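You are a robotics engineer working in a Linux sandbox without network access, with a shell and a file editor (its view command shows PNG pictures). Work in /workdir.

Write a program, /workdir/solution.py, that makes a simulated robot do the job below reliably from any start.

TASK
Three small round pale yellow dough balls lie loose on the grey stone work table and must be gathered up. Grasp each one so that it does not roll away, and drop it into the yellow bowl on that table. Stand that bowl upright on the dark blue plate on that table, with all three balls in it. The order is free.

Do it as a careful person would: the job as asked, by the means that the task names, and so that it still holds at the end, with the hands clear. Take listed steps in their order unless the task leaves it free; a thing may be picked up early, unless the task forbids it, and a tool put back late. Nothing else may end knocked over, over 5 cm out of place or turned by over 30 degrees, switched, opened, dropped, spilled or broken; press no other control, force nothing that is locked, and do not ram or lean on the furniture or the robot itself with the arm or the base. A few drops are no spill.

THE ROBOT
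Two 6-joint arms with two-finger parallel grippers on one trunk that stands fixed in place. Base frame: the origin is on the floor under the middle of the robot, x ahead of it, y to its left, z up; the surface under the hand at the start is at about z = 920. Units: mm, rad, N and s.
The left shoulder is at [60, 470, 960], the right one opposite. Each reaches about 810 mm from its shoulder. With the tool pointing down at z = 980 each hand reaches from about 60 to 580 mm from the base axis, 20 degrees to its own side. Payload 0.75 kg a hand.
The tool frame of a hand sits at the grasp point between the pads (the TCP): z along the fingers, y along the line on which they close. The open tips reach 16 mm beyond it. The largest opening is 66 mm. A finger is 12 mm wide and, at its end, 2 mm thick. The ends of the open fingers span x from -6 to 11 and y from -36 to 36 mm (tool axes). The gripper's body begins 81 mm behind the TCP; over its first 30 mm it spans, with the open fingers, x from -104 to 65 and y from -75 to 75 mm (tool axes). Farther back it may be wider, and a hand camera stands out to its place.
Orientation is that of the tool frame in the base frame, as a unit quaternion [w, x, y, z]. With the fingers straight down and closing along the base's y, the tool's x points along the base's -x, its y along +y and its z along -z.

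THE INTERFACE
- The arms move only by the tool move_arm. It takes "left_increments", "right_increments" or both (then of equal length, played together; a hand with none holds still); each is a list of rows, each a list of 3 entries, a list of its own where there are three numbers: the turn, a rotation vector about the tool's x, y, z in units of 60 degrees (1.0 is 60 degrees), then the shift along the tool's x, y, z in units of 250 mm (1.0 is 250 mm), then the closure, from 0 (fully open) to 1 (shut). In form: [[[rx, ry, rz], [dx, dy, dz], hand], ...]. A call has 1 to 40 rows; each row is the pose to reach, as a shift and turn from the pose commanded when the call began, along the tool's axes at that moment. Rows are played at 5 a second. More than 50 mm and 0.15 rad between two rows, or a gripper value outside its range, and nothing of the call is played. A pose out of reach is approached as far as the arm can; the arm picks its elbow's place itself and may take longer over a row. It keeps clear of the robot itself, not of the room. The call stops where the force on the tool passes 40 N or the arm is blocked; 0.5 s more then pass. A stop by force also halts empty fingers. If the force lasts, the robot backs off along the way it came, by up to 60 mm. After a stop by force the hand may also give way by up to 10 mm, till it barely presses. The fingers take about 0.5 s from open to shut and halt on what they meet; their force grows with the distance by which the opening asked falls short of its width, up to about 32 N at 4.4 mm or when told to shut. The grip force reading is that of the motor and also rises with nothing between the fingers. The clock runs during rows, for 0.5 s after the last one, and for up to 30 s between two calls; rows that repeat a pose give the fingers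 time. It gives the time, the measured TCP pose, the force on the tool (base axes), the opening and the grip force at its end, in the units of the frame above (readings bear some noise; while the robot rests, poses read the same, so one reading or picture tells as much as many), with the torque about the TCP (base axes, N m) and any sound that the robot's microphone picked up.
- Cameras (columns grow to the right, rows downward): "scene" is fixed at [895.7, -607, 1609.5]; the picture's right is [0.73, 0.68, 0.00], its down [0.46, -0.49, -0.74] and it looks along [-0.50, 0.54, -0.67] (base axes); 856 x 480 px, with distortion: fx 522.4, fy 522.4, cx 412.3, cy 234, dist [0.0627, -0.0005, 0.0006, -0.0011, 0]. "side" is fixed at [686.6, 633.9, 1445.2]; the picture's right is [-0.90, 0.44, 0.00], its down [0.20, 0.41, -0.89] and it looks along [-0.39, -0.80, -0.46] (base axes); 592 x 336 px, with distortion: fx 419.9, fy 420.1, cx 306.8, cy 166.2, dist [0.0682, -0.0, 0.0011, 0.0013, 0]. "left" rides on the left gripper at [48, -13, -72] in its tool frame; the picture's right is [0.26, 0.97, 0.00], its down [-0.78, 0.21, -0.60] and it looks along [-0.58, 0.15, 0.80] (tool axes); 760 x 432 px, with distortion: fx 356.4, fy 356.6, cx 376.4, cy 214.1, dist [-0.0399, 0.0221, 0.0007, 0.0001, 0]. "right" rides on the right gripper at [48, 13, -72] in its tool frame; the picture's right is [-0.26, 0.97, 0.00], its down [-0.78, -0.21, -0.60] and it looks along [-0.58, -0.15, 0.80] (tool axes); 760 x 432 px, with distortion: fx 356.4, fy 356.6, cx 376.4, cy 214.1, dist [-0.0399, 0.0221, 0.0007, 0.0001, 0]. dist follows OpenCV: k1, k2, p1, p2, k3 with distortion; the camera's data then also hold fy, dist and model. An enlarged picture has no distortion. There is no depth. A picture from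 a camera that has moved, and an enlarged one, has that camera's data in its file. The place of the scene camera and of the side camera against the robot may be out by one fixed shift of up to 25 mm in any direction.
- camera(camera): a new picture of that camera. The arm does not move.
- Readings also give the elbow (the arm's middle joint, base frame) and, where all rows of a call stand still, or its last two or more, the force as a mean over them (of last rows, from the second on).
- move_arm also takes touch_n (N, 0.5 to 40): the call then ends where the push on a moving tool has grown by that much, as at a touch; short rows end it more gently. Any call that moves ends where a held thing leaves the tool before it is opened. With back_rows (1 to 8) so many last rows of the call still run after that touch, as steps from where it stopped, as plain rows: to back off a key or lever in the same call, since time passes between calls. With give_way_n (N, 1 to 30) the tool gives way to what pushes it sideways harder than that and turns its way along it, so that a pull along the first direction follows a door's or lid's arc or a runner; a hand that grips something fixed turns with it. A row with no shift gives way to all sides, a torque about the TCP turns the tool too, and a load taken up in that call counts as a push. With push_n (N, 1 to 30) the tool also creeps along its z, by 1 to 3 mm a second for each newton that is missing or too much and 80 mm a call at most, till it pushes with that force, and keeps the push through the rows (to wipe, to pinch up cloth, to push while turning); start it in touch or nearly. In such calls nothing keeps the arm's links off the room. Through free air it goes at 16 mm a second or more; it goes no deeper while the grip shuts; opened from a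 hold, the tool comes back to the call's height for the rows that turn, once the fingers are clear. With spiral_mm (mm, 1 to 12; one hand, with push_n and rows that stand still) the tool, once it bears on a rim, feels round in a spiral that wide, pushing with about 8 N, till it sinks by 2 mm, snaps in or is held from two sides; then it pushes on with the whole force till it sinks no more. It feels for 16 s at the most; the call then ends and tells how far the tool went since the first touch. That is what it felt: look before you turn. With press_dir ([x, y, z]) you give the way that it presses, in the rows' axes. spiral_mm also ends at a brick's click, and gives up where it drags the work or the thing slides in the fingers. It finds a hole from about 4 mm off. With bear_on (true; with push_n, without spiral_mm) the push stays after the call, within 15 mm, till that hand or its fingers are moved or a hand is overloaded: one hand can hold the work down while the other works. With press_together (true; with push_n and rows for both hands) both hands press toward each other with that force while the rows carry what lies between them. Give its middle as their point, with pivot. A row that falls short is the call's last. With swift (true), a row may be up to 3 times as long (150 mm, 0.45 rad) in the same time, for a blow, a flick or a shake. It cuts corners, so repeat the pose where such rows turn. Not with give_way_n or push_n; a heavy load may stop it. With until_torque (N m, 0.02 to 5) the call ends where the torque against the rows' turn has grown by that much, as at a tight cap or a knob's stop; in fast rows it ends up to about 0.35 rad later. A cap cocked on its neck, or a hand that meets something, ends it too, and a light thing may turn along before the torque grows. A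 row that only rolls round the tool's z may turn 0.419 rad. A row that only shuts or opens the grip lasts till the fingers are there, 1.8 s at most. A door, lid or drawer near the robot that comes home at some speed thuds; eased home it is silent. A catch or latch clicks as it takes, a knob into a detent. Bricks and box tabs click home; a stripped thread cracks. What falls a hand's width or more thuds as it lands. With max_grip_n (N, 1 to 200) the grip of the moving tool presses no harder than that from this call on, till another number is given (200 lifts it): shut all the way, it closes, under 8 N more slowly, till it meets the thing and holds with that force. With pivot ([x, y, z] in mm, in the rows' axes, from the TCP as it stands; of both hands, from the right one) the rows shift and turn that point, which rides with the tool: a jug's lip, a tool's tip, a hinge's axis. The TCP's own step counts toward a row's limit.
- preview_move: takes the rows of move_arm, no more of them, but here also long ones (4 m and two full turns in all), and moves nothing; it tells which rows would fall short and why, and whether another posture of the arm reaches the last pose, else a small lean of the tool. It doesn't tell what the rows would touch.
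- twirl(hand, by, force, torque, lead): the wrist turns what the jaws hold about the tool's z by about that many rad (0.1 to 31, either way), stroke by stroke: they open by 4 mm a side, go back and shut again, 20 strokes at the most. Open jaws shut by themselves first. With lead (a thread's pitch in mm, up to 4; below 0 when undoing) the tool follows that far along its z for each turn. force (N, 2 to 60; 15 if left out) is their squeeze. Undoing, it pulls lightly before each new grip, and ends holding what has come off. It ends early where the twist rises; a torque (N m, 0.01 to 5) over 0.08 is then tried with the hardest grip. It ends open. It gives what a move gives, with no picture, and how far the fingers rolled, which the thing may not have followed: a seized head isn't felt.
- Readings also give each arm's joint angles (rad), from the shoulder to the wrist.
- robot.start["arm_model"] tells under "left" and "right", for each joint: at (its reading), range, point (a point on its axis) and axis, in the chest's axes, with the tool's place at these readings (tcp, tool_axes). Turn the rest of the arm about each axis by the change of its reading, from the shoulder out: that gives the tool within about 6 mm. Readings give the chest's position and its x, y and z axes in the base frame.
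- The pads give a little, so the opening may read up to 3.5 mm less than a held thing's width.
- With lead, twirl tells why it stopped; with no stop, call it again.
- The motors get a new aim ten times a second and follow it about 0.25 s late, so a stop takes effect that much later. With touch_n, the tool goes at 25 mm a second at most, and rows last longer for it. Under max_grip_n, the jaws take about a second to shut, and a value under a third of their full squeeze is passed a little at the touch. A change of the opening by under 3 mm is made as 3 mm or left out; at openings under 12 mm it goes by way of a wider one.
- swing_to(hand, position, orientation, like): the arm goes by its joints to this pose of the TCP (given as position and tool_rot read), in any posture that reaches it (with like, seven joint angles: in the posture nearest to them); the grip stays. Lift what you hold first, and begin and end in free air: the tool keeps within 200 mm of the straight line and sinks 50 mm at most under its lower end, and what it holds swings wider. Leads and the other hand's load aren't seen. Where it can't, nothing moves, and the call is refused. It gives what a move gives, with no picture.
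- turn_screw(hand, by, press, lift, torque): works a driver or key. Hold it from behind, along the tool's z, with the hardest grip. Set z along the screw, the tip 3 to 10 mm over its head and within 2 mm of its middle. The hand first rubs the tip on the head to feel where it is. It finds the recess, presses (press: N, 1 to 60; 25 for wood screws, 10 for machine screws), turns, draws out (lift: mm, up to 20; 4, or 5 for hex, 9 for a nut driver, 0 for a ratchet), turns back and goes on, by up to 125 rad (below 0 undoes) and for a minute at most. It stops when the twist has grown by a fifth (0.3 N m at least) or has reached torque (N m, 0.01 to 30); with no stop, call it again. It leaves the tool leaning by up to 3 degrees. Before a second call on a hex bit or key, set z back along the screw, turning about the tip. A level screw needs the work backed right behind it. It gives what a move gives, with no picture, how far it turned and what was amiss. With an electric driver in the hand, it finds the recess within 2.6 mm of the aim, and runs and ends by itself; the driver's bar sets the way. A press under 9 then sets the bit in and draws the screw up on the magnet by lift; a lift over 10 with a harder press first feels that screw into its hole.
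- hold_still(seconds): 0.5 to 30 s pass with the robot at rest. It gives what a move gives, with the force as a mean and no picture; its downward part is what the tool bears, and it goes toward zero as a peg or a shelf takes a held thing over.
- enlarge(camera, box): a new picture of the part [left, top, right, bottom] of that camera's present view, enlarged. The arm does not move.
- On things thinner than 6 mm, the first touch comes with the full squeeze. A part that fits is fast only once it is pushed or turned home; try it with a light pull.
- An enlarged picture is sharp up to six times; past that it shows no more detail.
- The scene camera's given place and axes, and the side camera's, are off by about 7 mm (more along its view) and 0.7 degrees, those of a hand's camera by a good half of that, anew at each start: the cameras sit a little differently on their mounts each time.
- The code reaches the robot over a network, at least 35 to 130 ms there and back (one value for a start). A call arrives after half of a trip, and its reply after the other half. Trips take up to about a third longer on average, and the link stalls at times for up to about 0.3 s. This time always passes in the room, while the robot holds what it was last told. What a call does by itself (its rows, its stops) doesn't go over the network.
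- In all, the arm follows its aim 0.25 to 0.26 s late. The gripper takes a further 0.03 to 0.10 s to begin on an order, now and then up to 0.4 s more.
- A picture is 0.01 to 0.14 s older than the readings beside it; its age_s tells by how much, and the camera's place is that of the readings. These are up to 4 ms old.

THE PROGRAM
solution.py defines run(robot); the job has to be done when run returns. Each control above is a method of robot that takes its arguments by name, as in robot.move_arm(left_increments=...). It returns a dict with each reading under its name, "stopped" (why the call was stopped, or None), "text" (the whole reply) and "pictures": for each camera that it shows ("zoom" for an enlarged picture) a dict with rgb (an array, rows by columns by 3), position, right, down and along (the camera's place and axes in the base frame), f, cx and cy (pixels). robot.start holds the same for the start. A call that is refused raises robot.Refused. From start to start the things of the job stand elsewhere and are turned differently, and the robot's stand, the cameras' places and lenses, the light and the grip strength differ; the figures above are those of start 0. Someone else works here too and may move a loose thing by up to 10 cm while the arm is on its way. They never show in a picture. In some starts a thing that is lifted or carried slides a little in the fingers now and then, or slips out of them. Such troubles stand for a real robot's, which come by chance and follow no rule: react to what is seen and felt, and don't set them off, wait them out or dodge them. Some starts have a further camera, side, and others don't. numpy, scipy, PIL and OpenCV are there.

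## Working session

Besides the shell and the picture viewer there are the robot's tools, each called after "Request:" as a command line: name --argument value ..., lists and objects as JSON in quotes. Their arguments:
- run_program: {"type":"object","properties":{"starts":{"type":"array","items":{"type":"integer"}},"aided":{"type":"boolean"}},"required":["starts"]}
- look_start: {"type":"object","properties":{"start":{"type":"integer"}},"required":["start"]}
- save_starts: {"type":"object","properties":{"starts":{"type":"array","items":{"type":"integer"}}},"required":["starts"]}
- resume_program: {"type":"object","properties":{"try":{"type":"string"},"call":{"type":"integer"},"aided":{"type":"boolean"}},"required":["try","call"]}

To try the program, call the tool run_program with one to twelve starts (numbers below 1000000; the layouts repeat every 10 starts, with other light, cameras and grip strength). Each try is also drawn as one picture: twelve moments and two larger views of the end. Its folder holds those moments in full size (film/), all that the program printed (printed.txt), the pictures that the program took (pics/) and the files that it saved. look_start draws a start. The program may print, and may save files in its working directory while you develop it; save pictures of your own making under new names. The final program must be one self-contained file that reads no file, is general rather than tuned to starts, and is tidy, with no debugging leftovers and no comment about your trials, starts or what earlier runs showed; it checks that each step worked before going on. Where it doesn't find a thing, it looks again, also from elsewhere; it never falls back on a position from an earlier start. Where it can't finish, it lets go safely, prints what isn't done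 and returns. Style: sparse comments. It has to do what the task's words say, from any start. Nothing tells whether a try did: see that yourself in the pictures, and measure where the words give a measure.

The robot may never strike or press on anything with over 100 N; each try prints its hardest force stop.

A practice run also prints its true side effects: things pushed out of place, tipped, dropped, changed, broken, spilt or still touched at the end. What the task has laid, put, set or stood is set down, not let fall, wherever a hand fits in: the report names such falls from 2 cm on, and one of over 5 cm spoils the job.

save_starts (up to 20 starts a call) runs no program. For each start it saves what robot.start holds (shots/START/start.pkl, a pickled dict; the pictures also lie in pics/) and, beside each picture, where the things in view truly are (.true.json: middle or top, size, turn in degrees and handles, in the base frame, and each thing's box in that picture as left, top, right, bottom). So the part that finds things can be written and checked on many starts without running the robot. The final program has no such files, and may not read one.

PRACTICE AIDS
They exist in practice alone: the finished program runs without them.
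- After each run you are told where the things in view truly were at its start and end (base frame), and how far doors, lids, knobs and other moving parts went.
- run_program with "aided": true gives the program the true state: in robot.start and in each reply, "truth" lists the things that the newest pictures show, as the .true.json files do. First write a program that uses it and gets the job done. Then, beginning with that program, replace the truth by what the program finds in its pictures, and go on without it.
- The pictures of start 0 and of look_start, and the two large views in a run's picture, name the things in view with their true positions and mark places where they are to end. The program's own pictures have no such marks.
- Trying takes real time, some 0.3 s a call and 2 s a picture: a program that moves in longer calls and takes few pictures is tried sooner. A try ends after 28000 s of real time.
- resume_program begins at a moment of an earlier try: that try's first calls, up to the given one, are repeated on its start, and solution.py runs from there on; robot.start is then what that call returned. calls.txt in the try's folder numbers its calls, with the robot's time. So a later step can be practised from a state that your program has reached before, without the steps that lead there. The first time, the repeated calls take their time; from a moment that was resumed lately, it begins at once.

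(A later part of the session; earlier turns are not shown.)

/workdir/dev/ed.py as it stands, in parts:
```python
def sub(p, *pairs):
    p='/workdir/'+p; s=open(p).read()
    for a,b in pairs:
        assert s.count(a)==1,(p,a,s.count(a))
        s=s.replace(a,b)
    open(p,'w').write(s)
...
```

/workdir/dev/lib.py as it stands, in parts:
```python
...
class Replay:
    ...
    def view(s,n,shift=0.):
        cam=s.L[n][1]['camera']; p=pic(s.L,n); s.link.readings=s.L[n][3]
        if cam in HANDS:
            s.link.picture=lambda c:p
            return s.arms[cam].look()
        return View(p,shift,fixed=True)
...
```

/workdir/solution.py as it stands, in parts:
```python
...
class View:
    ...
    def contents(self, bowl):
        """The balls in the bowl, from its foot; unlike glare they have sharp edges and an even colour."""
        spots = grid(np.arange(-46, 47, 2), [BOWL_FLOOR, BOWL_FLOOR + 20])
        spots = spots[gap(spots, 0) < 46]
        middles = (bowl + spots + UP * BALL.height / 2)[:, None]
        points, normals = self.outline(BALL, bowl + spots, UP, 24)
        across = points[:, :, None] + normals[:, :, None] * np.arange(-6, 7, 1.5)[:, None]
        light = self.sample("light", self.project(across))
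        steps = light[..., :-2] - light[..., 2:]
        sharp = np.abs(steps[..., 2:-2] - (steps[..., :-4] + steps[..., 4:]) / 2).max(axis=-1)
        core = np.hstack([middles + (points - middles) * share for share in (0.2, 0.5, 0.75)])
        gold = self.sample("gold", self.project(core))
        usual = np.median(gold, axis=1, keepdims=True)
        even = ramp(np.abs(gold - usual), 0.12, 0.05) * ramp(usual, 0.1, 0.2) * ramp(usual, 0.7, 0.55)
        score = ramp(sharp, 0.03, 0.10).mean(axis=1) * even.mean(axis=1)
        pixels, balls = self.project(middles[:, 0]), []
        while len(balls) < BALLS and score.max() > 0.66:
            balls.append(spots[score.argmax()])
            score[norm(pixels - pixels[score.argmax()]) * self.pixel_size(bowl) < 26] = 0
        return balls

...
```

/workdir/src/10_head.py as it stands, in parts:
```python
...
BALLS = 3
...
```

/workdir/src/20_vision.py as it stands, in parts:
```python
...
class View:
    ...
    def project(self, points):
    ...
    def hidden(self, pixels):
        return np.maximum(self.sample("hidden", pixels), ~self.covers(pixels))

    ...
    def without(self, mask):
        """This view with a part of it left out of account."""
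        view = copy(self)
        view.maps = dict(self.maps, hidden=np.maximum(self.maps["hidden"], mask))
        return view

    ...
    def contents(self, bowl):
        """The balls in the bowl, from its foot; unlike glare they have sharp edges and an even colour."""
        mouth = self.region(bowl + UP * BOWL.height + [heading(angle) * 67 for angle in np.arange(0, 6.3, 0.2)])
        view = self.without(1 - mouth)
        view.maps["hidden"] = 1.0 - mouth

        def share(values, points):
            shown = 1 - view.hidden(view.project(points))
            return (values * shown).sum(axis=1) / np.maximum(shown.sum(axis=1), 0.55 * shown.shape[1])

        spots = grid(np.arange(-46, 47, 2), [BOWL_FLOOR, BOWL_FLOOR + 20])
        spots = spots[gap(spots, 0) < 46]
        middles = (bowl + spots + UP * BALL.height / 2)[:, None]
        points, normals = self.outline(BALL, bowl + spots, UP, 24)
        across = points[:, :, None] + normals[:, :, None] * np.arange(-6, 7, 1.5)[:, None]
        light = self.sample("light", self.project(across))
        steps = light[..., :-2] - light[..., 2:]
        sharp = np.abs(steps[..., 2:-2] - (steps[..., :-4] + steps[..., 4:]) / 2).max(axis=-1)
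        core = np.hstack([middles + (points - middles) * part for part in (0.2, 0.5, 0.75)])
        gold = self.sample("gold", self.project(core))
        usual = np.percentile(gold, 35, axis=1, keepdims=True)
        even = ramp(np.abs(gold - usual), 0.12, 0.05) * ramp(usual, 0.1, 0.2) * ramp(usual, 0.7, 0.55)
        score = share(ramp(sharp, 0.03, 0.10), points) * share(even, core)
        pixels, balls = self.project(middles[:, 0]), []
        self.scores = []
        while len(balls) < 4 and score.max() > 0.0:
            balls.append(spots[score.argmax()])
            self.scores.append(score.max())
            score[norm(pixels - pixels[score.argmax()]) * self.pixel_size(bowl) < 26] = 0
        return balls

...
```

```bash
cd /workdir && cat src/50_job.py; cat dev/mk.sh dev/debug.py dev/ed.py
```

```text
# ---------------------------------------------------------------- the job

CARRY_HEIGHT = TABLE + 100
CENTRED = 18.0
ROUNDS = 24
SEARCH_PLACES = np.array([[x, y, TABLE] for x, y in (
    (420, 120), (560, 180), (400, 270), (560, 20), (380, -60), (520, -200), (400, -270), (640, -330), (250, -1))])


class SceneCamera:
    """The fixed camera; its true place is worked out from what the hand cameras see of the same things."""

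    def __init__(self, link):
        self.link = link
        self.stated = np.array(link.robot.start["pictures"]["scene"]["position"], float)
        self.shift = np.zeros(3)
        self.rows, self.values = [np.diag([1 / 40, 1 / 40, 1 / 18])], [np.zeros(3)]

    def look(self):
        return View(self.link.picture("scene"), self.shift, fixed=True)

    def drift(self, foot):
        ray = foot - self.stated - self.shift
        return np.c_[np.eye(2), -ray[:2] / ray[2]]

    def correct(self, world, known, seen, error):
        self.rows.append(self.drift(known) / error)
        self.values.append(((seen - known)[:2] + self.drift(known) @ self.shift) / error)
        change = np.linalg.lstsq(np.vstack(self.rows), np.concatenate(self.values), rcond=None)[0] - self.shift
        for foot in [foot for _, foot in world.obstacles()] + world.refuted:
            foot[:2] += self.drift(foot) @ change
        world.clutter.view.origin = world.clutter.view.origin + change
        self.shift = self.shift + change


class Load:
    """The bowl in a hand; heights are those at which that arm met the table."""

    def __init__(self, arm, grip, world):
        self.arm, self.world = arm, world
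        self.origin = arm.position - grip.offset
        self.table = self.origin[2] - (world.bowl[2] - TABLE)
        right = turn(np.cross(world.bowl_up, UP))
        self.grip = Plan(grip.cost, right @ grip.offset, right @ grip.axes)
        self.firm = arm.look().sag(*self.pose, arm.position)
        self.sag = 0.0

    @property
    def pose(self):
        """The bowl's foot and its upward axis, had it not slid."""
        turned = self.arm.axes @ self.grip.axes.T
        return self.arm.position - turned @ self.grip.offset, turned[:, 2]

    def inspect(self):
        """See how far the bowl has slid in the fingers."""
        if not holds_bowl(self.arm):
            raise Trouble("the bowl slipped away")
        view = self.arm.look()
        self.sag = max(0.0, 0.75 * (view.sag(*self.pose, self.arm.position) - self.firm))
        return view

    def plate_in(self, view):
        foot, up = self.pose
        view = view.without(view.silhouette(BOWL, foot - UP * self.sag, 8, up))
        return view.glimpse(PLATE, self.world.plate, 115)

    def carry(self, place, plan):
        """Bring the bowl over a place, low above the table and higher across the plate's rim."""
        arm, start = self.arm, self.pose[0]
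        offset, swing = arm.position - start, turn_vector(arm.axes.T @ plan.axes)
        poses = []
        for share in np.linspace(0, 1, 2 + int(gap(start, place) / 15)):
            foot = start + (place - start) * share
            foot[2] = self.table + self.sag + np.interp(gap(foot, self.world.plate), [0, 115, 175], [52, 58, BOWL_LIFT])
            poses.append((foot + offset + (plan.offset - offset) * share, arm.axes @ turn(swing * share)))
        arm.go(*poses[-1], 5.0, 15.0 if len(poses) > 2 else 10.0, via=poses[:-1])

    def set_down(self, place, height, plan):
        position = np.r_[place[:2], self.table + height + self.sag] + plan.offset
        with suppress(Trouble):
            self.arm.go(position + UP * 16, plan.axes, 4.0, 8.0)
        self.arm.press_down(position - UP * 5, plan.axes)


class Job:
    def __init__(self, robot):
        self.link = Link(robot)
        self.arms = [Arm(self.link, hand) for hand in HANDS]
        self.scene = SceneCamera(self.link)
        self.world = World()
        self.searches = 0
        self.regrips = 0
        self.stands = 0

    def nearest_arm(self, place):
        return min(self.arms, key=lambda arm: gap(arm.shoulder, place))

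    def park(self, arm):
        """Draw the arm aside, out of the scene camera's way."""
        if arm.parked:
            return
        sights = unit(WORK_CENTRE + np.array([[-200, 0, 0], [0, 250, 0], [0, -250, 0]]) - self.scene.stated)
        for azimuth in np.sign(arm.shoulder[1]) * np.radians([0, 35, 70]):
            position = np.r_[(arm.shoulder + 250 * heading(azimuth))[:2], TRAVEL_HEIGHT + 10]
            if norm(np.cross(position + UP * 100 - self.scene.stated, sights)).min() > 200:
                break
        arm.travel(position, tool_axes(azimuth, 0.17))
        arm.parked = True

    def rise_over(self, arm, place):
        for other in self.arms:
            if other is not arm:
                self.park(other)
        away = bearing(place - arm.shoulder)
        reach = max(gap(place, arm.shoulder) - 100, 220)
        arm.travel(np.r_[(arm.shoulder + reach * heading(away))[:2], TRAVEL_HEIGHT], tool_axes(away, 0.17))

    def look_down(self, arm, place):
        self.rise_over(arm, place)
        return arm.look()

    def observe(self, view, around=WORK_CENTRE, reach=WORK_RADIUS):
        """Take in a picture: the scene camera's renews what is known, a hand camera's only adds to it."""
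        world = self.world
        for name, shape in (("bowl", BOWL), ("plate", PLATE)):
            known = getattr(world, name)
            seen = (view.find(shape, around, reach) if known is None else
                    view.find(shape, on_table(known), 150) if view.fixed else None)
            if seen:
                setattr(world, name, on_table(seen.foot))
                if shape is BOWL and world.served:
                    ray = world.bowl + UP * BOWL.height - view.origin
                    world.bowl += (ray / ray[2] if view.fixed else UP) * PLATE_FLOOR
            if shape is BOWL and world.bowl is not None:
                view = view.without(view.silhouette(BOWL, world.bowl, 3))
        seen = [Sighting(on_table(ball.foot), UP, ball.support, ball.quality)
                for ball in view.sightings(BALL, around, reach, 25 if view.fixed else 8, slack=3 if view.fixed else 12)
                if gap(ball.foot, self.nearest_arm(ball.foot).shoulder) < 830
                and (world.bowl is None or gap(ball.foot, world.bowl) > 68)
                and all(gap(ball.foot, place) > 25 for place in world.refuted)]
        if view.fixed:
            first, then = seen, [ball for ball in world.loose
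                                 if view.hidden(view.project(ball.foot[None] + UP * EQUATOR))[0] > 0.5]
        else:
            first, then = world.loose, [ball for ball in seen if ball.quality > 0.5]
        world.loose = first + [ball for ball in then if all(gap(ball.foot, other.foot) > 38 for other in first)]

    def search(self, found):
        """Look the table over with the hand cameras till something missing is found."""
        for place in SEARCH_PLACES:
            if found():
                break
            self.observe(self.look_down(self.nearest_arm(place), place), place, 220)

    def survey(self):
        """Find the things afresh, and see from above what is in the bowl and what it stands on."""
        world = self.world
        for arm in self.arms:
            self.park(arm)
        view = self.scene.look()
        self.observe(view)
        world.clutter = Clutter(view, world.obstacles())
        self.search(lambda: world.bowl is not None and world.plate is not None)
        if world.bowl is None:
            raise Trouble("the bowl is not to be found")
        view = self.look_down(self.nearest_arm(world.bowl), world.bowl)
        bowl = view.find(BOWL, world.bowl, 110, lean=0.1)
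        if bowl is None:
            world.bowl = None
            raise Trouble("the bowl is not where it was seen")
        self.observe(self.scene.look())
        if len(self.scene.rows) == 1 and gap(bowl.foot, world.bowl) < 100:
            self.scene.correct(world, world.bowl, bowl.foot, 20.0)
        world.bowl_up = bowl.up if bowl.up[2] < np.cos(0.14) else UP
        world.inside = view.contents(bowl.foot)
        view.origin = view.origin + world.bowl - bowl.foot
        if world.served:
            plate = view.without(view.silhouette(BOWL, world.bowl, 4)).glimpse(PLATE, on_table(world.bowl), 90)
            if plate:
                world.plate = on_table(plate.foot)
        self.observe(view, on_table(world.bowl), 260)

    def choose_ball(self, balls):
        options = []
        for arm in self.arms:
            release = self.world.plan_release(arm)
            for ball in balls:
                grasp = self.world.plan_grasp(arm, ball.foot)
                if grasp:
                    cost = grasp.cost + (release.cost if release else 12) + 40 * ramp(ball.quality, 0.6, 0.3)
                    options.append((cost, arm, ball))
        if not options:
            self.world.refuted += [ball.foot for ball in balls]
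            raise Trouble("no ball can be grasped")
        return min(options, key=lambda option: option[0])[1:]

    def pick_ball(self, arm, ball):
        world = self.world
        view = self.look_down(arm, ball.foot)
        seen = view.find(BALL, ball.foot, 50)
        world.loose = [other for other in world.loose if seen or other is not ball]
        if seen is None:
            world.refuted.append(ball.foot)
            raise Trouble("a ball is not where it was seen")
        view.origin = view.origin + ball.foot - seen.foot
        self.observe(view, ball.foot, 160)
        plan = world.plan_grasp(arm, ball.foot)
        if plan is None:
            raise Trouble("there is no room to grasp a ball")
        arm.set_opening(BALL_OPENING)
        foot = on_table(seen.foot + ball.foot) / [2, 2, 1]
        for standoff in (120, 60, 25, 0, 0, 0):
            target = foot + plan.offset + plan.axes @ [max(standoff - 60, 0) / 2, 0, -standoff]
            arm.go(target, plan.axes, 3.0 + standoff / 15, 12.0 + standoff / 8)
            seen = arm.look().find(BALL, foot, 20 + standoff / 5)
            if seen is None:
                raise Trouble("a ball was lost from sight")
            foot = seen.foot
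            miss = (foot + UP * EQUATOR - arm.position) @ arm.axes - HOLD
            if standoff == 0 and np.abs(miss).max() < 3.0:
                break
        if gap(foot, ball.foot) < 30:
            self.scene.correct(world, ball.foot, foot, 5.0)
        arm.set_opening(0, force=4.0)
        if not holds_ball(arm):
            raise Trouble("the fingers missed a ball")
        world.loose = [other for other in world.loose if other is not ball]
        return foot

    def drop_ball(self, arm):
        world = self.world
        clear = arm.position - 25 * arm.axes[:, 2]
        arm.go(np.r_[clear[:2], CARRY_HEIGHT], arm.axes, 12.0, 15.0, via=[(clear, arm.axes)])
        self.observe(self.scene.look())
        for _ in range(3):
            plan = world.plan_release(arm)
            if plan is None:
                raise Trouble(f"the bowl is beyond the {arm.hand} arm")
            hover = world.bowl + plan.offset - 20 * plan.axes[:, 2] + 40 * heading(bearing(plan.axes[:, 0]))
            arm.go(np.r_[hover[:2], max(hover[2], world.bowl[2] + 112)], plan.axes, 12.0, 25.0)
            view = arm.look()
            held = arm.position + arm.axes @ HOLD - UP * EQUATOR
            seen = view.without(view.silhouette(BALL, held, 8)).glimpse(BOWL, world.bowl, 110)
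            if seen is None:
                self.observe(self.scene.look())
            elif gap(seen.foot, world.bowl) > 30:
                world.bowl[:2] = seen.foot[:2]
            else:
                break
        else:
            raise Trouble("the bowl was lost from sight")
        target = seen.foot + plan.offset
        above = target - 15 * plan.axes[:, 2]
        arm.go(target, plan.axes, 6.0, 15.0, via=[(np.r_[above[:2], max(above[2], world.bowl[2] + 92)], plan.axes)])
        if not holds_ball(arm):
            raise Trouble("a ball slipped away")
        arm.set_opening(RELEASE_OPENING)

    def put_ball_down(self, arm, origin):
        """Set a held ball on the table, if possible where the other hand can take it on."""
        world, other = self.world, self.arms[arm is self.arms[0]]
        options = []
        for distance in range(0, 301, 20):
            spot = origin + heading(bearing(world.bowl - origin)) * distance
            if gap(spot, world.bowl) < BOWL.radius + 35:
                break
            if distance == 0 or all(gap(spot, foot) > shape.radius + 35 for shape, foot in world.obstacles()):
                plan, onward = world.plan_grasp(arm, spot), world.plan_grasp(other, spot)
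                if plan:
                    options.append((plan.cost + (onward.cost if onward else 12), spot + plan.offset, plan.axes))
        _, position, axes = min(options, key=lambda option: option[0], default=(0, origin + UP * 20, arm.axes))
        above = position - 25 * axes[:, 2]
        arm.go(above, axes, 5.0, 15.0, via=[(np.r_[above[:2], CARRY_HEIGHT], axes)])
        arm.go(position + UP, axes, 4.0, 8.0)
        arm.set_opening(BALL_OPENING)

    def gather(self, balls):
        arm, ball = self.choose_ball(balls)
        origin = self.pick_ball(arm, ball)
        try:
            self.drop_ball(arm)
        finally:
            if holds_ball(arm):
                self.put_ball_down(arm, origin)

    def pick_bowl(self):
        world = self.world
        plans = [(plan, arm) for arm in self.arms if (plan := world.plan_rim(arm))]
        if not plans:
            raise Trouble("neither arm reaches both the bowl and the plate")
        plan, arm = min(plans, key=lambda option: option[0].cost)
        self.rise_over(arm, world.bowl)
        arm.set_opening(RIM_OPENING)
        foot = world.bowl.copy()
        for aside, standoff in ((40, 125), (15, 70), (0, 42)):
            arm.go(foot + plan.offset + plan.axes @ [aside, 0, -standoff], plan.axes, 2.0 + standoff / 20, 20.0)
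            seen = arm.look().glimpse(BOWL, np.r_[foot[:2], world.bowl[2]], 20 + aside / 2, up=world.bowl_up)
            if seen is None:
                raise Trouble("the bowl was lost from sight")
            foot = seen.foot
        if gap(foot, world.bowl) < 30:
            self.scene.correct(world, world.bowl, foot, 4.0)
        arm.go(foot + plan.offset, plan.axes, 3.0, 10.0)
        arm.set_opening(0)
        if not holds_bowl(arm):
            raise Trouble("the fingers missed the bowl's rim")
        return Load(arm, plan, world)

    def bring_over_plate(self, load):
        """Lift the bowl and carry it till it hangs over the plate; gives the pose that stands it there."""
        world, arm = self.world, load.arm
        load.carry(load.origin, load.grip)
        load.inspect()
        if load.sag > 7 and self.regrips < 3:
            self.regrips += 1
            raise Trouble("the bowl slid in the fingers")
        seen = load.plate_in(self.scene.look())
        for _ in range(3):
            if seen:
                world.plate = on_table(seen.foot)
            plan = world.plan_stand(arm, load.grip, load.origin)
            if plan is None:
                raise Trouble(f"the plate is beyond the {arm.hand} arm")
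            load.carry(world.plate, plan)
            seen = load.plate_in(load.inspect()) or load.plate_in(self.scene.look())
            if seen is None or gap(seen.foot, world.plate) < 20:
                break
        if seen:
            world.plate = on_table(world.plate + 0.7 * (seen.foot - world.plate))
        return plan

    def serve(self):
        world = self.world
        load = self.pick_bowl()
        try:
            plan = self.bring_over_plate(load)
        except Trouble:
            if holds_bowl(load.arm):
                load.carry(load.origin, load.grip)
                load.set_down(load.origin, load.origin[2] - load.table, load.grip)
            world.bowl = None
            raise
        world.bowl = world.plate + UP * PLATE_FLOOR
        self.stands += 1
        load.set_down(world.plate, PLATE_FLOOR, plan)

    def let_go(self):
        for arm in self.arms:
            if arm.position[2] < TRAVEL_HEIGHT - 30:
                if arm.width < RIM_OPENING - 3:
                    arm.set_opening(RIM_OPENING)
                arm.back_out(60)
            if arm.width < OPEN - 2:
                arm.set_opening(OPEN)

    def step(self):
        """Do the next thing that is left to do; False if there is none."""
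        world = self.world
        self.survey()
        missing = len(world.inside) < BALLS
        if missing and not world.loose and self.searches < 2:
            self.searches += 1
            world.refuted.clear()
            self.search(lambda: world.loose)
        balls = [ball for ball in world.loose if missing or ball.quality > 0.65]
        if balls:
            self.gather(balls)
        elif world.plate is not None and gap(world.bowl, world.plate) > CENTRED + 4 * self.stands:
            self.serve()
        else:
            return False
        return True

    def run(self):
        world = self.world
        for _ in range(ROUNDS):
            try:
                self.let_go()
                if not self.step():
                    break
            except Trouble as trouble:
                print(f"Looking again: {trouble}.")
        for action in [self.let_go] + [partial(self.park, arm) for arm in self.arms]:
            try:
                action()
            except Trouble as trouble:
                print(f"The hands may not be clear: {trouble}.")
        if len(world.inside) < BALLS:
            print(f"Not done: only {len(world.inside)} of the {BALLS} balls show in the bowl.")
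        if not world.served:
            print("Not done: the bowl does not stand on the plate.")


def holds_ball(arm):
    return arm.closure > 0.9 and 30 < arm.width < 46


def holds_bowl(arm):
    return arm.closure > 0.9 and 1.0 < arm.width < 12


def run(robot):
    Job(robot).run()
#!/bin/bash
cd /workdir
if [ "$1" = final ]; then cat src/*.py > solution.py; else cat src/*.py dev/debug.py > solution.py; fi
python3 -c "import ast;ast.parse(open('solution.py').read())" && wc -l solution.py


# ---- dev only
import pickle as _pk, traceback as _tb, functools as _ft, time as _time
np.set_printoptions(precision=1, suppress=True, linewidth=200)
_LOG = []
_TR = open('trace.txt', 'w')
_print = print


def _t(*a):
    _print(*a, file=_TR, flush=True)


def print(*a):
    _print(*a)
    _t('!!', *a)


_STATE = {"n": 0, "truth": None, "clock": 0, "t0": _time.process_time()}


class _Spy:
    def __init__(self, robot):
        self._r, self.start, self.Refused = robot, robot.start, robot.Refused
        _LOG.append(("start", None, self._strip(robot.start)))

    def _strip(self, o):
        o = dict(o)
        if "pictures" in o:
            o["pictures"] = {c: {k: v for k, v in p.items() if k != "rgb"} for c, p in o["pictures"].items()}
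        return o

    def __getattr__(self, name):
        def call(**k):
            o = getattr(self._r, name)(**k)
            _STATE["n"] += 1
            _STATE["clock"] = o.get("clock", _STATE["clock"])
            if o.get("truth"):
                _STATE["truth"] = o["truth"]
            _LOG.append((name, k, self._strip(o)))
            if name != "move_arm":
                _t(f"      #{_STATE['n']} {name} {k}")
            elif o["stopped"] or "out of reach" in o["text"] or "sound" in o["text"] or "heard" in o["text"]:
                _t(f"      #{_STATE['n']} TEXT", o["text"][:400].replace("\n", " | "))
            return o
        return call


def _true(shape, foot):
    name = "ball" if shape is BALL else "bowl" if shape is BOWL else "plate"
    feet = [np.r_[t["centre"][:2], t["foot_top_z"][0]] for t in _STATE["truth"] or [] if name in t["name"] and t.get("foot_top_z")]
    return f" err {foot - min(feet, key=lambda f: norm(f - foot))}" if feet else ""


def _wrap(cls, name, show):
    old = getattr(cls, name)

    @_ft.wraps(old)
    def new(self, *a, **k):
        out = old(self, *a, **k)
        show(self, out, *a, **k)
        return out
    setattr(cls, name, new)


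def _enter(cls, name):
    old = getattr(cls, name)

    @_ft.wraps(old)
    def new(self, *a, **k):
        _t(f"== {name} after #{_STATE['n']} t={_STATE['clock']:.0f}", *[getattr(x, "hand", getattr(x, "foot", "")) for x in a])
        return old(self, *a, **k)
    setattr(cls, name, new)


def _nm(shape):
    return "ball" if shape is BALL else "bowl" if shape is BOWL else "plate"


for _m in ("find", "glimpse"):
  _wrap(View, _m, lambda s, o, shape, around, *a, _m=_m, **k: _t(
    f"      {_m} {'scene' if s.fixed else 'hand'} {_nm(shape)}", f"None near {around}" if o is None else
    f"{o.foot} d {o.foot - around} q {o.quality:.2f} sup {o.support:.2f} lean {np.degrees(np.arccos(min(1, o.up[2]))):.0f}" + _true(shape, o.foot)))
_wrap(Arm, "go", lambda s, o, p, ax, *a, **k: _t(
    f"   #{_STATE['n']} {s.hand} go {p} miss {s.position - p} {np.degrees(norm(turn_vector(s.axes.T @ ax))):.1f}deg tilt {np.degrees(np.arccos(-ax[2, 2])):.0f} w {s.width} F {np.array(s.link.readings[s.hand + '_force'])}"))
_wrap(Arm, "set_opening", lambda s, o, *a, **k: _t(
    f"   #{_STATE['n']} {s.hand} opening {a} {k} -> {s.width} grip {s.link.readings[s.hand + '_grasp_force']}"))
_wrap(Job, "observe", lambda s, o, *a, **k: _t(
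    "      loose", *[f"{b.foot[:2]} q{b.quality:.2f}" for b in s.world.loose], "inside", *[b[:2] for b in s.world.inside], "shift", s.scene.shift))
for _n in ("survey", "register", "pick_ball", "drop_ball", "pick_bowl", "bring_over_plate", "let_go", "put_ball_down"):
    if hasattr(Job, _n):
        _enter(Job, _n)
_wrap(Load, "inspect", lambda s, o: _t(f"      sag {s.sag} firm {s.firm} pose {s.pose[0]}" + _true(BOWL, s.pose[0]), [(t["centre"], t.get("tilt")) for t in _STATE["truth"] or [] if "bowl" in t["name"]]))
_enter(Load, "set_down")
_run = run


def run(robot):
    try:
        _run(_Spy(robot))
    except Exception:
        print(_tb.format_exc())
    finally:
        _t(f"calls {_STATE['n']} clock {_STATE['clock']:.0f} cpu {_time.process_time() - _STATE['t0']:.0f}")
        _pk.dump(_LOG, open("log.pkl", "wb"))
def sub(p, *pairs):
    p='/workdir/'+p; s=open(p).read()
    for a,b in pairs:
        assert s.count(a)==1,(p,a,s.count(a))
        s=s.replace(a,b)
    open(p,'w').write(s)
def between(p,a,b,new):
    p='/workdir/'+p; s=open(p).read(); i=s.index(a); j=s.index(b,i) if b else len(s)
    open(p,'w').write(s[:i]+new+s[j:])
```

```bash
cd /workdir/dev && cp -r ../src src_v2 && python3 - <<'EOF'
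from ed import *
sub('src/20_vision.py',
("""        view = self.without(1 - mouth)
        view.maps["hidden"] = 1.0 - mouth

        def share(values, points):
            shown = 1 - view.hidden(view.project(points))
""","""
        def share(values, points):
            pixels = self.project(points)
            shown = map_coordinates(mouth, [pixels[..., 1], pixels[..., 0]], order=0)
"""),
("""        self.scores = []
        while len(balls) < 4 and score.max() > 0.0:
            balls.append(spots[score.argmax()])
            self.scores.append(score.max())
""","""        while len(balls) < BALLS and score.max() > 0.66:
            balls.append(spots[score.argmax()])
"""))
EOF
cat t13.py; cd ..; dev/mk.sh
```

```text
from lib import *
from multiprocessing import Pool
def one(d):
    v,a=dview(d); s=v.find(BOWL,feet(d['truth'],'bowl')[0],60)
    if s is None: return None
    o=v.contents(s.foot); return d,s,o,v.scores+[0]*4
if __name__=='__main__':
  D=[d for d in dataset(*sys.argv[1:]) if d['stage'] in('survey','register') and d['cam']!='scene' and feet(d['truth'],'bowl')]
  ims=[];P=[];N=[]
  with Pool(2) as p: R=[r for r in p.map(one,D) if r]
  for d,s,o,sc in R:
    k=nballs(d); v,a=dview(d); P+=sc[:k]; N+=sc[k:4]
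    if min(sc[:k]+[1])<0.72 or max(sc[k:])>0.56:
        print(d['run'],d['n'],k,np.array(sc[:4])*100)
        im=dimg(d)
        for f,q in zip(o,sc): draw(im,v,BALL,Sighting(f+s.foot,UP,0),(0,255,0) if q>.66 else (0,0,255))
        c=v.project((s.foot+UP*40)[None])[0]
        ims.append(label(cv2.resize(cv2.getRectSubPix(im,(240,240),tuple(map(float,c))),(360,360)),f"{d['run'][9:]} {d['n']} {k}"))
  print(np.sort(P)[:15]*100,np.sort(N)[-15:]*100,len(P),len(N))
  if ims: tile(ims[:15],5)
1307 solution.py
```

Request:
run_program --starts '[10,11,13,14,15,18,19]' --aided true

```text
start 10: the program ran to its end; ended at 163 s after 112 calls; force stops 0; side effects: none; picture: runs/009_start10/film.png
truly, at the start (base frame, mm): masa ball middle [514.0, 135.0, 935.0], turned -22.0 degrees; egg bowl middle [336.0, -103.0, 950.0], turned -135.0 degrees; masa ball middle [400.0, 53.0, 935.0], turned -40.0 degrees; masa ball middle [552.0, 30.0, 935.0], turned 136.0 degrees; side plate middle [545.0, -284.0, 932.0], turned 161.0 degrees
truly, at the end (base frame, mm): masa ball middle [546.0, -271.0, 953.0], turned 173.0 degrees; egg bowl middle [554.0, -289.0, 959.0], turned -179.0 degrees; masa ball middle [538.0, -319.0, 954.0], turned -79.0 degrees; masa ball middle [570.0, -304.0, 949.0], turned 104.0 degrees; side plate middle [545.0, -284.0, 932.0], turned 161.0 degrees
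truly, parts that move: pasta roller crank turns from 0 (shut) to 360 (open) degrees: 0 at the start, 0 to 0 on the way, 0 at the end; kitchen scale tare button slides from 0 (shut) to 2 (open) mm: -0 at the start, -0 to -0 on the way, -0 at the end; front pasta roll turns from 0 (shut) to 360 (open) degrees: 0 at the start, 0 to 0 on the way, 0 at the end; back pasta roll turns from 0 (shut) to 360 (open) degrees: 0 at the start, 0 to 0 on the way, 0 at the end; pasta thickness dial turns from 0 (shut) to 180 (open) degrees: -0 at the start, -0 to -0 on the way, -0 at the end

start 11: the program ran to its end; ended at 178 s after 125 calls; force stops 0; side effects: none; picture: runs/009_start11/film.png
truly, at the start (base frame, mm): masa ball middle [559.0, 72.0, 935.0], turned 27.0 degrees; egg bowl middle [371.0, -138.0, 950.0], turned -135.0 degrees; masa ball middle [409.0, -18.0, 935.0], turned -125.0 degrees; masa ball middle [554.0, -28.0, 935.0], turned 90.0 degrees; side plate middle [528.0, -277.0, 932.0], turned 153.0 degrees; pasta roller crank middle [665.0, 309.0, 972.0], turned to 0.0 degrees (shut 0.0, open 360.0)
truly, at the end (base frame, mm): masa ball middle [511.0, -307.0, 949.0], turned -23.0 degrees; egg bowl middle [529.0, -282.0, 959.0], turned -154.0 degrees; masa ball middle [550.0, -284.0, 949.0], turned -166.0 degrees; masa ball middle [516.0, -261.0, 949.0], turned 26.0 degrees; side plate middle [528.0, -277.0, 932.0], turned 153.0 degrees
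truly, parts that move: pasta roller crank turns from 0 (shut) to 360 (open) degrees: 0 at the start, 0 to 0 on the way, 0 at the end; kitchen scale tare button slides from 0 (shut) to 2 (open) mm: -0 at the start, -0 to -0 on the way, -0 at the end; front pasta roll turns from 0 (shut) to 360 (open) degrees: 0 at the start, 0 to 0 on the way, 0 at the end; pasta thickness dial turns from 0 (shut) to 180 (open) degrees: -0 at the start, -0 to -0 on the way, -0 at the end; back pasta roll turns from 0 (shut) to 360 (open) degrees: 0 at the start, 0 to 0 on the way, 0 at the end
Looking again: a ball was lost from sight.

start 13: the program ran to its end; ended at 179 s after 122 calls; force stops 0; side effects: none; picture: runs/009_start13/film.png
truly, at the start (base frame, mm): masa ball middle [534.0, 26.0, 935.0], turned 112.0 degrees; egg bowl middle [333.0, -73.0, 950.0], turned 36.0 degrees; masa ball middle [453.0, 98.0, 935.0], turned 78.0 degrees; masa ball middle [463.0, 4.0, 935.0], turned -135.0 degrees; side plate middle [509.0, -170.0, 932.0], turned -135.0 degrees; pasta roller crank middle [630.0, 344.0, 972.0], turned to 0.0 degrees (shut 0.0, open 360.0)
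truly, at the end (base frame, mm): masa ball middle [495.0, -178.0, 952.0], turned 86.0 degrees; egg bowl middle [522.0, -169.0, 959.0], turned 5.0 degrees; masa ball middle [527.0, -199.0, 949.0], turned 27.0 degrees; masa ball middle [527.0, -152.0, 949.0], turned -155.0 degrees; side plate middle [509.0, -170.0, 932.0], turned -135.0 degrees; pasta roller crank middle [630.0, 344.0, 972.0], turned to 0.0 degrees (shut 0.0, open 360.0)
truly, parts that move: pasta roller crank turns from 0 (shut) to 360 (open) degrees: 0 at the start, 0 to 0 on the way, 0 at the end; front pasta roll turns from 0 (shut) to 360 (open) degrees: 0 at the start, 0 to 0 on the way, 0 at the end; back pasta roll turns from 0 (shut) to 360 (open) degrees: 0 at the start, 0 to 0 on the way, 0 at the end; pasta thickness dial turns from 0 (shut) to 180 (open) degrees: -0 at the start, -0 to -0 on the way, -0 at the end; kitchen scale tare button slides from 0 (shut) to 2 (open) mm: -0 at the start, -0 to -0 on the way, -0 at the end
Looking again: a ball is not where it was seen.

start 14: the program ran to its end; ended at 156 s after 110 calls; force stops 0; side effects: none; picture: runs/009_start14/film.png
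truly, at the start (base frame, mm): masa ball middle [565.0, -5.0, 935.0], turned 126.0 degrees; egg bowl middle [416.0, -139.0, 950.0], turned 54.0 degrees; masa ball middle [477.0, -23.0, 935.0], turned 119.0 degrees; masa ball middle [623.0, -60.0, 935.0], turned 31.0 degrees; side plate middle [586.0, -308.0, 932.0], turned 165.0 degrees
truly, at the end (base frame, mm): masa ball middle [557.0, -310.0, 949.0], turned 107.0 degrees; egg bowl middle [585.0, -304.0, 959.0], turned 30.0 degrees; masa ball middle [599.0, -335.0, 952.0], turned 9.0 degrees; masa ball middle [594.0, -293.0, 949.0], turned -3.0 degrees; side plate middle [586.0, -308.0, 932.0], turned 165.0 degrees
truly, parts that move: kitchen scale tare button slides from 0 (shut) to 2 (open) mm: -0 at the start, -0 to -0 on the way, -0 at the end; front pasta roll turns from 0 (shut) to 360 (open) degrees: 0 at the start, 0 to 0 on the way, 0 at the end; pasta thickness dial turns from 0 (shut) to 180 (open) degrees: -0 at the start, -0 to -0 on the way, -0 at the end; back pasta roll turns from 0 (shut) to 360 (open) degrees: 0 at the start, 0 to 0 on the way, 0 at the end; pasta roller crank turns from 0 (shut) to 360 (open) degrees: 0 at the start, 0 to 0 on the way, 0 at the end

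start 15: the program ran to its end; ended at 163 s after 113 calls; force stops 0; side effects: none; picture: runs/009_start15/film.png
truly, at the start (base frame, mm): masa ball middle [595.0, 144.0, 935.0], turned -60.0 degrees; egg bowl middle [390.0, -118.0, 950.0], turned -39.0 degrees; masa ball middle [473.0, 25.0, 935.0], turned 115.0 degrees; masa ball middle [570.0, 23.0, 935.0], turned 73.0 degrees; side plate middle [586.0, -224.0, 932.0], turned -42.0 degrees
truly, at the end (base frame, mm): masa ball middle [568.0, -253.0, 952.0], turned 164.0 degrees; egg bowl middle [594.0, -235.0, 959.0], turned -72.0 degrees; masa ball middle [600.0, -216.0, 949.0], turned 40.0 degrees; masa ball middle [609.0, -257.0, 949.0], turned 20.0 degrees; side plate middle [586.0, -224.0, 932.0], turned -42.0 degrees
truly, parts that move: kitchen scale tare button slides from 0 (shut) to 2 (open) mm: -0 at the start, -0 to -0 on the way, -0 at the end; front pasta roll turns from 0 (shut) to 360 (open) degrees: 0 at the start, 0 to 0 on the way, 0 at the end; pasta thickness dial turns from 0 (shut) to 180 (open) degrees: -0 at the start, -0 to -0 on the way, -0 at the end; back pasta roll turns from 0 (shut) to 360 (open) degrees: 0 at the start, 0 to 0 on the way, 0 at the end; pasta roller crank turns from 0 (shut) to 360 (open) degrees: 0 at the start, 0 to 0 on the way, 0 at the end

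start 18: the program ran to its end; ended at 161 s after 117 calls; force stops 4, the hardest at 40 N; side effects: none; picture: runs/009_start18/film.png
truly, at the start (base frame, mm): masa ball middle [383.0, 114.0, 935.0], turned 126.0 degrees; egg bowl middle [381.0, -162.0, 950.0], turned -90.0 degrees; masa ball middle [352.0, 47.0, 935.0], turned 3.0 degrees; masa ball middle [472.0, 6.0, 935.0], turned 115.0 degrees; side plate middle [709.0, -138.0, 932.0], turned -77.0 degrees; back pasta roll middle [435.0, 338.0, 1032.0], turned to 0.0 degrees (shut 0.0, open 360.0); pasta roller crank middle [302.0, 338.0, 972.0], turned to 0.0 degrees (shut 0.0, open 360.0); front pasta roll middle [435.0, 305.0, 1032.0], turned to 0.0 degrees (shut 0.0, open 360.0); pasta thickness dial middle [536.0, 335.0, 1030.0], turned to -0.0 degrees (shut 0.0, open 180.0); pasta dough middle [590.0, 395.0, 928.0], turned 0.0 degrees
truly, at the end (base frame, mm): masa ball middle [700.0, -177.0, 953.0], turned 158.0 degrees; egg bowl middle [707.0, -144.0, 959.0], turned -109.0 degrees; masa ball middle [722.0, -140.0, 949.0], turned -30.0 degrees; masa ball middle [677.0, -147.0, 952.0], turned 125.0 degrees; side plate middle [709.0, -138.0, 932.0], turned -77.0 degrees; back pasta roll middle [435.0, 338.0, 1032.0], turned to 0.0 degrees (shut 0.0, open 360.0); pasta roller crank middle [302.0, 338.0, 972.0], turned to 0.0 degrees (shut 0.0, open 360.0); front pasta roll middle [435.0, 305.0, 1032.0], turned to 0.0 degrees (shut 0.0, open 360.0); pasta thickness dial middle [536.0, 335.0, 1030.0], turned to -0.0 degrees (shut 0.0, open 180.0); pasta dough middle [590.0, 395.0, 928.0], turned 0.0 degrees
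truly, parts that move: back pasta roll turns from 0 (shut) to 360 (open) degrees: 0 at the start, 0 to 0 on the way, 0 at the end; pasta roller crank turns from 0 (shut) to 360 (open) degrees: 0 at the start, 0 to 0 on the way, 0 at the end; front pasta roll turns from 0 (shut) to 360 (open) degrees: 0 at the start, 0 to 0 on the way, 0 at the end; pasta thickness dial turns from 0 (shut) to 180 (open) degrees: -0 at the start, -0 to -0 on the way, -0 at the end; kitchen scale tare button slides from 0 (shut) to 2 (open) mm: -0 at the start, -0 to -0 on the way, -0 at the end

start 19: the program ran to its end; ended at 164 s after 111 calls; force stops 0; side effects: none; picture: runs/009_start19/film.png
truly, at the start (base frame, mm): masa ball middle [612.0, 263.0, 935.0], turned -112.0 degrees; egg bowl middle [364.0, 53.0, 950.0], turned -133.0 degrees; masa ball middle [438.0, 148.0, 935.0], turned 20.0 degrees; masa ball middle [532.0, 248.0, 935.0], turned 26.0 degrees; side plate middle [544.0, -103.0, 932.0], turned 36.0 degrees
truly, at the end (base frame, mm): masa ball middle [521.0, -69.0, 949.0], turned -143.0 degrees; egg bowl middle [536.0, -96.0, 959.0], turned -143.0 degrees; masa ball middle [500.0, -103.0, 952.0], turned 120.0 degrees; masa ball middle [545.0, -110.0, 949.0], turned -7.0 degrees; side plate middle [544.0, -103.0, 932.0], turned 36.0 degrees
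truly, parts that move: pasta roller crank turns from 0 (shut) to 360 (open) degrees: 0 at the start, 0 to 0 on the way, 0 at the end; front pasta roll turns from 0 (shut) to 360 (open) degrees: 0 at the start, 0 to 0 on the way, 0 at the end; back pasta roll turns from 0 (shut) to 360 (open) degrees: 0 at the start, 0 to 0 on the way, 0 at the end; pasta thickness dial turns from 0 (shut) to 180 (open) degrees: -0 at the start, -0 to -0 on the way, -0 at the end; kitchen scale tare button slides from 0 (shut) to 2 (open) mm: -0 at the start, -0 to -0 on the way, -0 at the end
```

```bash
cd /workdir && grep -n "TEXT\|!!\|sag\|calls" runs/009_start*/trace.txt | cut -c1-420; tail -45 runs/009_start18/trace.txt | cut -c1-260
```

```text
runs/009_start10/trace.txt:175:      sag 1.5 firm -8 pose [ 338.  -107.8  954.6] err [-9.  -0.8 -2.4] [([347.0, -107.0, 992.0], 4)]
runs/009_start10/trace.txt:180:      sag 7.5 firm -8 pose [ 552.7 -281.9  968.7] err [-7.3  3.1  6.7] [([560.0, -285.0, 1002.0], 6)]
runs/009_start10/trace.txt:204:calls 112 clock 163 cpu 18
runs/009_start11/trace.txt:29:!! Looking again: a ball was lost from sight.
runs/009_start11/trace.txt:204:      sag 0.0 firm 10 pose [ 369.4 -145.8  953. ] err [ 3.4 -1.8 -2. ] [([366.0, -144.0, 991.0], 3)]
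runs/009_start11/trace.txt:209:      sag 0.0 firm 10 pose [ 531.4 -281.9  965.9] err [ 3.4 -0.9 -1.1] [([528.0, -281.0, 1002.0], 3)]
runs/009_start11/trace.txt:233:calls 125 clock 178 cpu 22
runs/009_start13/trace.txt:69:!! Looking again: a ball is not where it was seen.
runs/009_start13/trace.txt:199:      sag 1.5 firm -6 pose [333.5 -74.4 955.5] err [-9.5 -2.4  1.5] [([343.0, -72.0, 992.0], 4)]
runs/009_start13/trace.txt:204:      sag 0.0 firm -6 pose [ 507.8 -166.7  970.5] err [-10.2   1.3   0.5] [([518.0, -168.0, 1007.0], 4)]
runs/009_start13/trace.txt:228:calls 122 clock 179 cpu 22
runs/009_start14/trace.txt:173:      sag 0.0 firm 0 pose [ 417.1 -138.6  962.7] err [ 3.1 -2.6  3.7] [([414.0, -136.0, 990.0], 0)]
runs/009_start14/trace.txt:178:      sag 0.0 firm 0 pose [ 588.6 -303.9  978.3] err [ 1.6 -3.9  4.3] [([587.0, -300.0, 1005.0], 1)]
runs/009_start14/trace.txt:202:calls 110 clock 156 cpu 19
runs/009_start15/trace.txt:178:      sag 1.5 firm -8 pose [ 388.2 -122.   952.2] err [-11.8   1.   -1.8] [([400.0, -123.0, 990.0], 3)]
runs/009_start15/trace.txt:183:      sag 1.5 firm -8 pose [ 582.3 -225.6  967. ] err [-9.7  6.4 -1. ] [([592.0, -232.0, 1004.0], 4)]
runs/009_start15/trace.txt:207:calls 113 clock 163 cpu 16
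runs/009_start18/trace.txt:173:      sag 1.5 firm -2 pose [ 375.5 -167.8  957.6] err [ 0.5 -3.8 -1.4] [([375.0, -164.0, 991.0], 1)]
runs/009_start18/trace.txt:176:      #97 TEXT clock: 134.4 | left_position: [306.6, 470.0, 1162.9] | left_tool_rot: [0.091, 0.0, 0.996, -0.001] | left_force: [-0.4, 0.3, 0.6] | left_torque: [-0.01, 0.02, 0.02] | left_width: 66.0 | left_grasp_force: 0.2 | left_joint angles: [-0.002, -0.433, 0.0, 1.656, 0.002, 1.737, -0.002] | left_elbow: [-12.0, 469.9, 1257.1] | right_position: [638.1, -112.6, 1010.9] | right_tool_rot
runs/009_start18/trace.txt:179:      sag 1.5 firm -2 pose [ 704.7 -137.7  971.5] err [0.7 0.3 7.5] [([704.0, -138.0, 1006.0], 7)]
runs/009_start18/trace.txt:182:      #100 TEXT clock: 136.3 | left_position: [306.6, 470.0, 1162.9] | left_tool_rot: [0.091, 0.0, 0.996, -0.001] | left_force: [0.0, -0.7, 0.2] | left_torque: [-0.02, 0.03, 0.01] | left_width: 66.0 | left_grasp_force: 0.1 | left_joint angles: [-0.002, -0.433, 0.0, 1.656, 0.002, 1.737, -0.002] | left_elbow: [-12.0, 469.9, 1257.1] | right_position: [637.0, -113.1, 1014.9] | right_tool_ro
runs/009_start18/trace.txt:183:      #101 TEXT clock: 137.4 | left_position: [306.6, 469.9, 1162.9] | left_tool_rot: [0.091, 0.0, 0.996, -0.001] | left_force: [0.9, 0.2, 0.3] | left_torque: [-0.01, 0.03, -0.02] | left_width: 66.0 | left_grasp_force: 0.1 | left_joint angles: [-0.002, -0.433, 0.0, 1.656, 0.002, 1.737, -0.002] | left_elbow: [-12.0, 469.9, 1257.1] | right_position: [638.5, -113.5, 1002.4] | right_tool_ro
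runs/009_start18/trace.txt:184:      #103 TEXT clock: 139.2 | left_position: [306.6, 470.0, 1163.0] | left_tool_rot: [0.091, 0.0, 0.996, -0.001] | left_force: [-0.4, -0.4, 0.4] | left_torque: [0.0, 0.02, -0.04] | left_width: 66.0 | left_grasp_force: 0.0 | left_joint angles: [-0.002, -0.433, 0.0, 1.656, 0.002, 1.737, -0.002] | left_elbow: [-12.0, 469.9, 1257.1] | right_position: [637.3, -115.8, 999.9] | right_tool_rot
runs/009_start18/trace.txt:206:calls 117 clock 161 cpu 21
runs/009_start19/trace.txt:174:      sag 0.0 firm 2 pose [363.1  51.2 957.5] err [11.1 -4.8  0.5] [([352.0, 56.0, 989.0], 1)]
runs/009_start19/trace.txt:179:      sag 0.0 firm 2 pose [ 547.4 -105.3  976.2] err [ 9.4 -8.3  2.2] [([538.0, -97.0, 1007.0], 2)]
runs/009_start19/trace.txt:203:calls 111 clock 164 cpu 20
      #87 camera {'camera': 'right'}
      glimpse hand bowl [ 377.  -165.6  915.4] d [-0.3  5.7 -4.6] q 1.00 sup 0.72 lean 3 err [-4.  -3.6 -4.6]
   #88 right go [ 298.2 -177.5  998.3] miss [ 2.3  0.5 -0.5] 0.3deg tilt 35 w 30.0 F [ -7.2 -11.   -3.4]
      #89 camera {'camera': 'right'}
      glimpse hand bowl [ 376.7 -166.8  917.8] d [-0.2 -1.2 -2.2] q 1.00 sup 0.42 lean 2 err [-4.3 -4.8 -2.2]
   #90 right go [ 309.5 -157.8  966.1] miss [-0.8 -0.6  0.4] 0.2deg tilt 35 w 30.0 F [1.4 0.5 7.4]
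   #91 right opening (0,) {} -> 2.9 grip 22.7
      #92 camera {'camera': 'right'}
== bring_over_plate after #92 t=124 
   #94 right go [ 308.9 -157.6 1008.3] miss [-0.6 -0.9 -2.4] 0.3deg tilt 35 w 2.9 F [ -0.2   1.9 -14.3]
      #95 camera {'camera': 'right'}
      sag 1.5 firm -2 pose [ 375.5 -167.8  957.6] err [ 0.5 -3.8 -1.4] [([375.0, -164.0, 991.0], 1)]
      #96 camera {'camera': 'scene'}
      glimpse scene plate [ 706.  -139.5  920. ] d [-3.  -0.5  0. ] q 0.73 sup 0.67 lean 4 err [-3.  -1.5  0. ]
      #97 TEXT clock: 134.4 | left_position: [306.6, 470.0, 1162.9] | left_tool_rot: [0.091, 0.0, 0.996, -0.001] | left_force: [-0.4, 0.3, 0.6] | left_torque: [-0.01, 0.02, 0.02] | left_width: 66.0 | left_grasp_force: 0.2 | left_joint angles: [-0.002, -0.433, 
   #98 right go [ 639.7 -113.8 1019.4] miss [-0.7  2.2 -3.8] 0.5deg tilt 40 w 3.1 F [-17.3  -8.4 -13.5]
      #99 camera {'camera': 'right'}
      sag 1.5 firm -2 pose [ 704.7 -137.7  971.5] err [0.7 0.3 7.5] [([704.0, -138.0, 1006.0], 7)]
      glimpse hand plate [ 703.2 -144.1  918.9] d [-2.8 -4.7 -1.1] q 0.00 sup 0.13 lean 1 err [-5.8 -6.1 -1.1]
== set_down after #99 t=135   
      #100 TEXT clock: 136.3 | left_position: [306.6, 470.0, 1162.9] | left_tool_rot: [0.091, 0.0, 0.996, -0.001] | left_force: [0.0, -0.7, 0.2] | left_torque: [-0.02, 0.03, 0.01] | left_width: 66.0 | left_grasp_force: 0.1 | left_joint angles: [-0.002, -0.433,
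      #101 TEXT clock: 137.4 | left_position: [306.6, 469.9, 1162.9] | left_tool_rot: [0.091, 0.0, 0.996, -0.001] | left_force: [0.9, 0.2, 0.3] | left_torque: [-0.01, 0.03, -0.02] | left_width: 66.0 | left_grasp_force: 0.1 | left_joint angles: [-0.002, -0.433,
      #103 TEXT clock: 139.2 | left_position: [306.6, 470.0, 1163.0] | left_tool_rot: [0.091, 0.0, 0.996, -0.001] | left_force: [-0.4, -0.4, 0.4] | left_torque: [0.0, 0.02, -0.04] | left_width: 66.0 | left_grasp_force: 0.0 | left_joint angles: [-0.002, -0.433,
   #106 right go [ 637.7 -117.1  994.4] miss [ 1.5 -0.5  5.8] 0.7deg tilt 40 w 3.1 F [2.4 2.2 3.2]
== let_go after #108 t=145
   #109 right opening (30.0,) {} -> 30.0 grip 0.1
   #111 right opening (66.0,) {} -> 66.0 grip 0.1
== survey after #111 t=149
   #112 right go [ 309.8 -469.9 1160. ] miss [-2.9 -5.1  3.3] 1.5deg tilt 10 w 66.0 F [11.   2.6  8.5]
      #113 camera {'camera': 'scene'}
      find scene bowl [ 697.9 -147.8  920. ] d [-6.1 -5.1  0. ] q 0.91 sup 0.73 lean 4 err [-9.1 -3.8 -8. ]
      find scene plate None near [ 704.1 -142.7  920. ]
      loose [568.3 378.7] q0.00 [296.9 120.1] q0.00 inside [16. 14.] [-22.   0.] [ 18. -26.] shift [-9.1  1.2 13.6]
   #114 right go [ 613.6 -191.7 1150. ] miss [-119.7  -51.     1. ] 0.9deg tilt 10 w 66.0 F [-24.1 -13.8 -19.6]
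      #115 camera {'camera': 'right'}
      find hand bowl [ 710.6 -163.4  926.1] d [  7.6 -16.6  -4.9] q 0.95 sup 0.87 lean 1 err [  3.6 -19.4  -1.9]
      #116 camera {'camera': 'scene'}
      find scene bowl [ 697.9 -147.9  920. ] d [-5.1 -1.1  0. ] q 0.91 sup 0.73 lean 4 err [-9.1 -3.9 -8. ]
      find scene plate None near [ 704.1 -142.7  920. ]
      loose [569.2 379.1] q0.00 [296.9 120.1] q0.00 inside [16. 14.] [-22.   0.] [ 18. -26.] shift [-9.1  1.2 13.6]
      glimpse hand plate [ 702.7 -142.   919.9] d [-0.3  4.9 -0.1] q 0.54 sup 0.38 lean 1 err [-6.3 -4.  -0.1]
      loose [569.2 379.1] q0.00 [296.9 120.1] q0.00 inside [-22.   4.] [16.  8.] [ -6. -28.] shift [-9.1  1.2 13.6]
== let_go after #116 t=157
   #117 right go [ 309.8 -469.9 1160. ] miss [-4.3 -1.7 -9.7] 0.9deg tilt 10 w 66.0 F [11.1  1.5  8.5]
calls 117 clock 161 cpu 21
```

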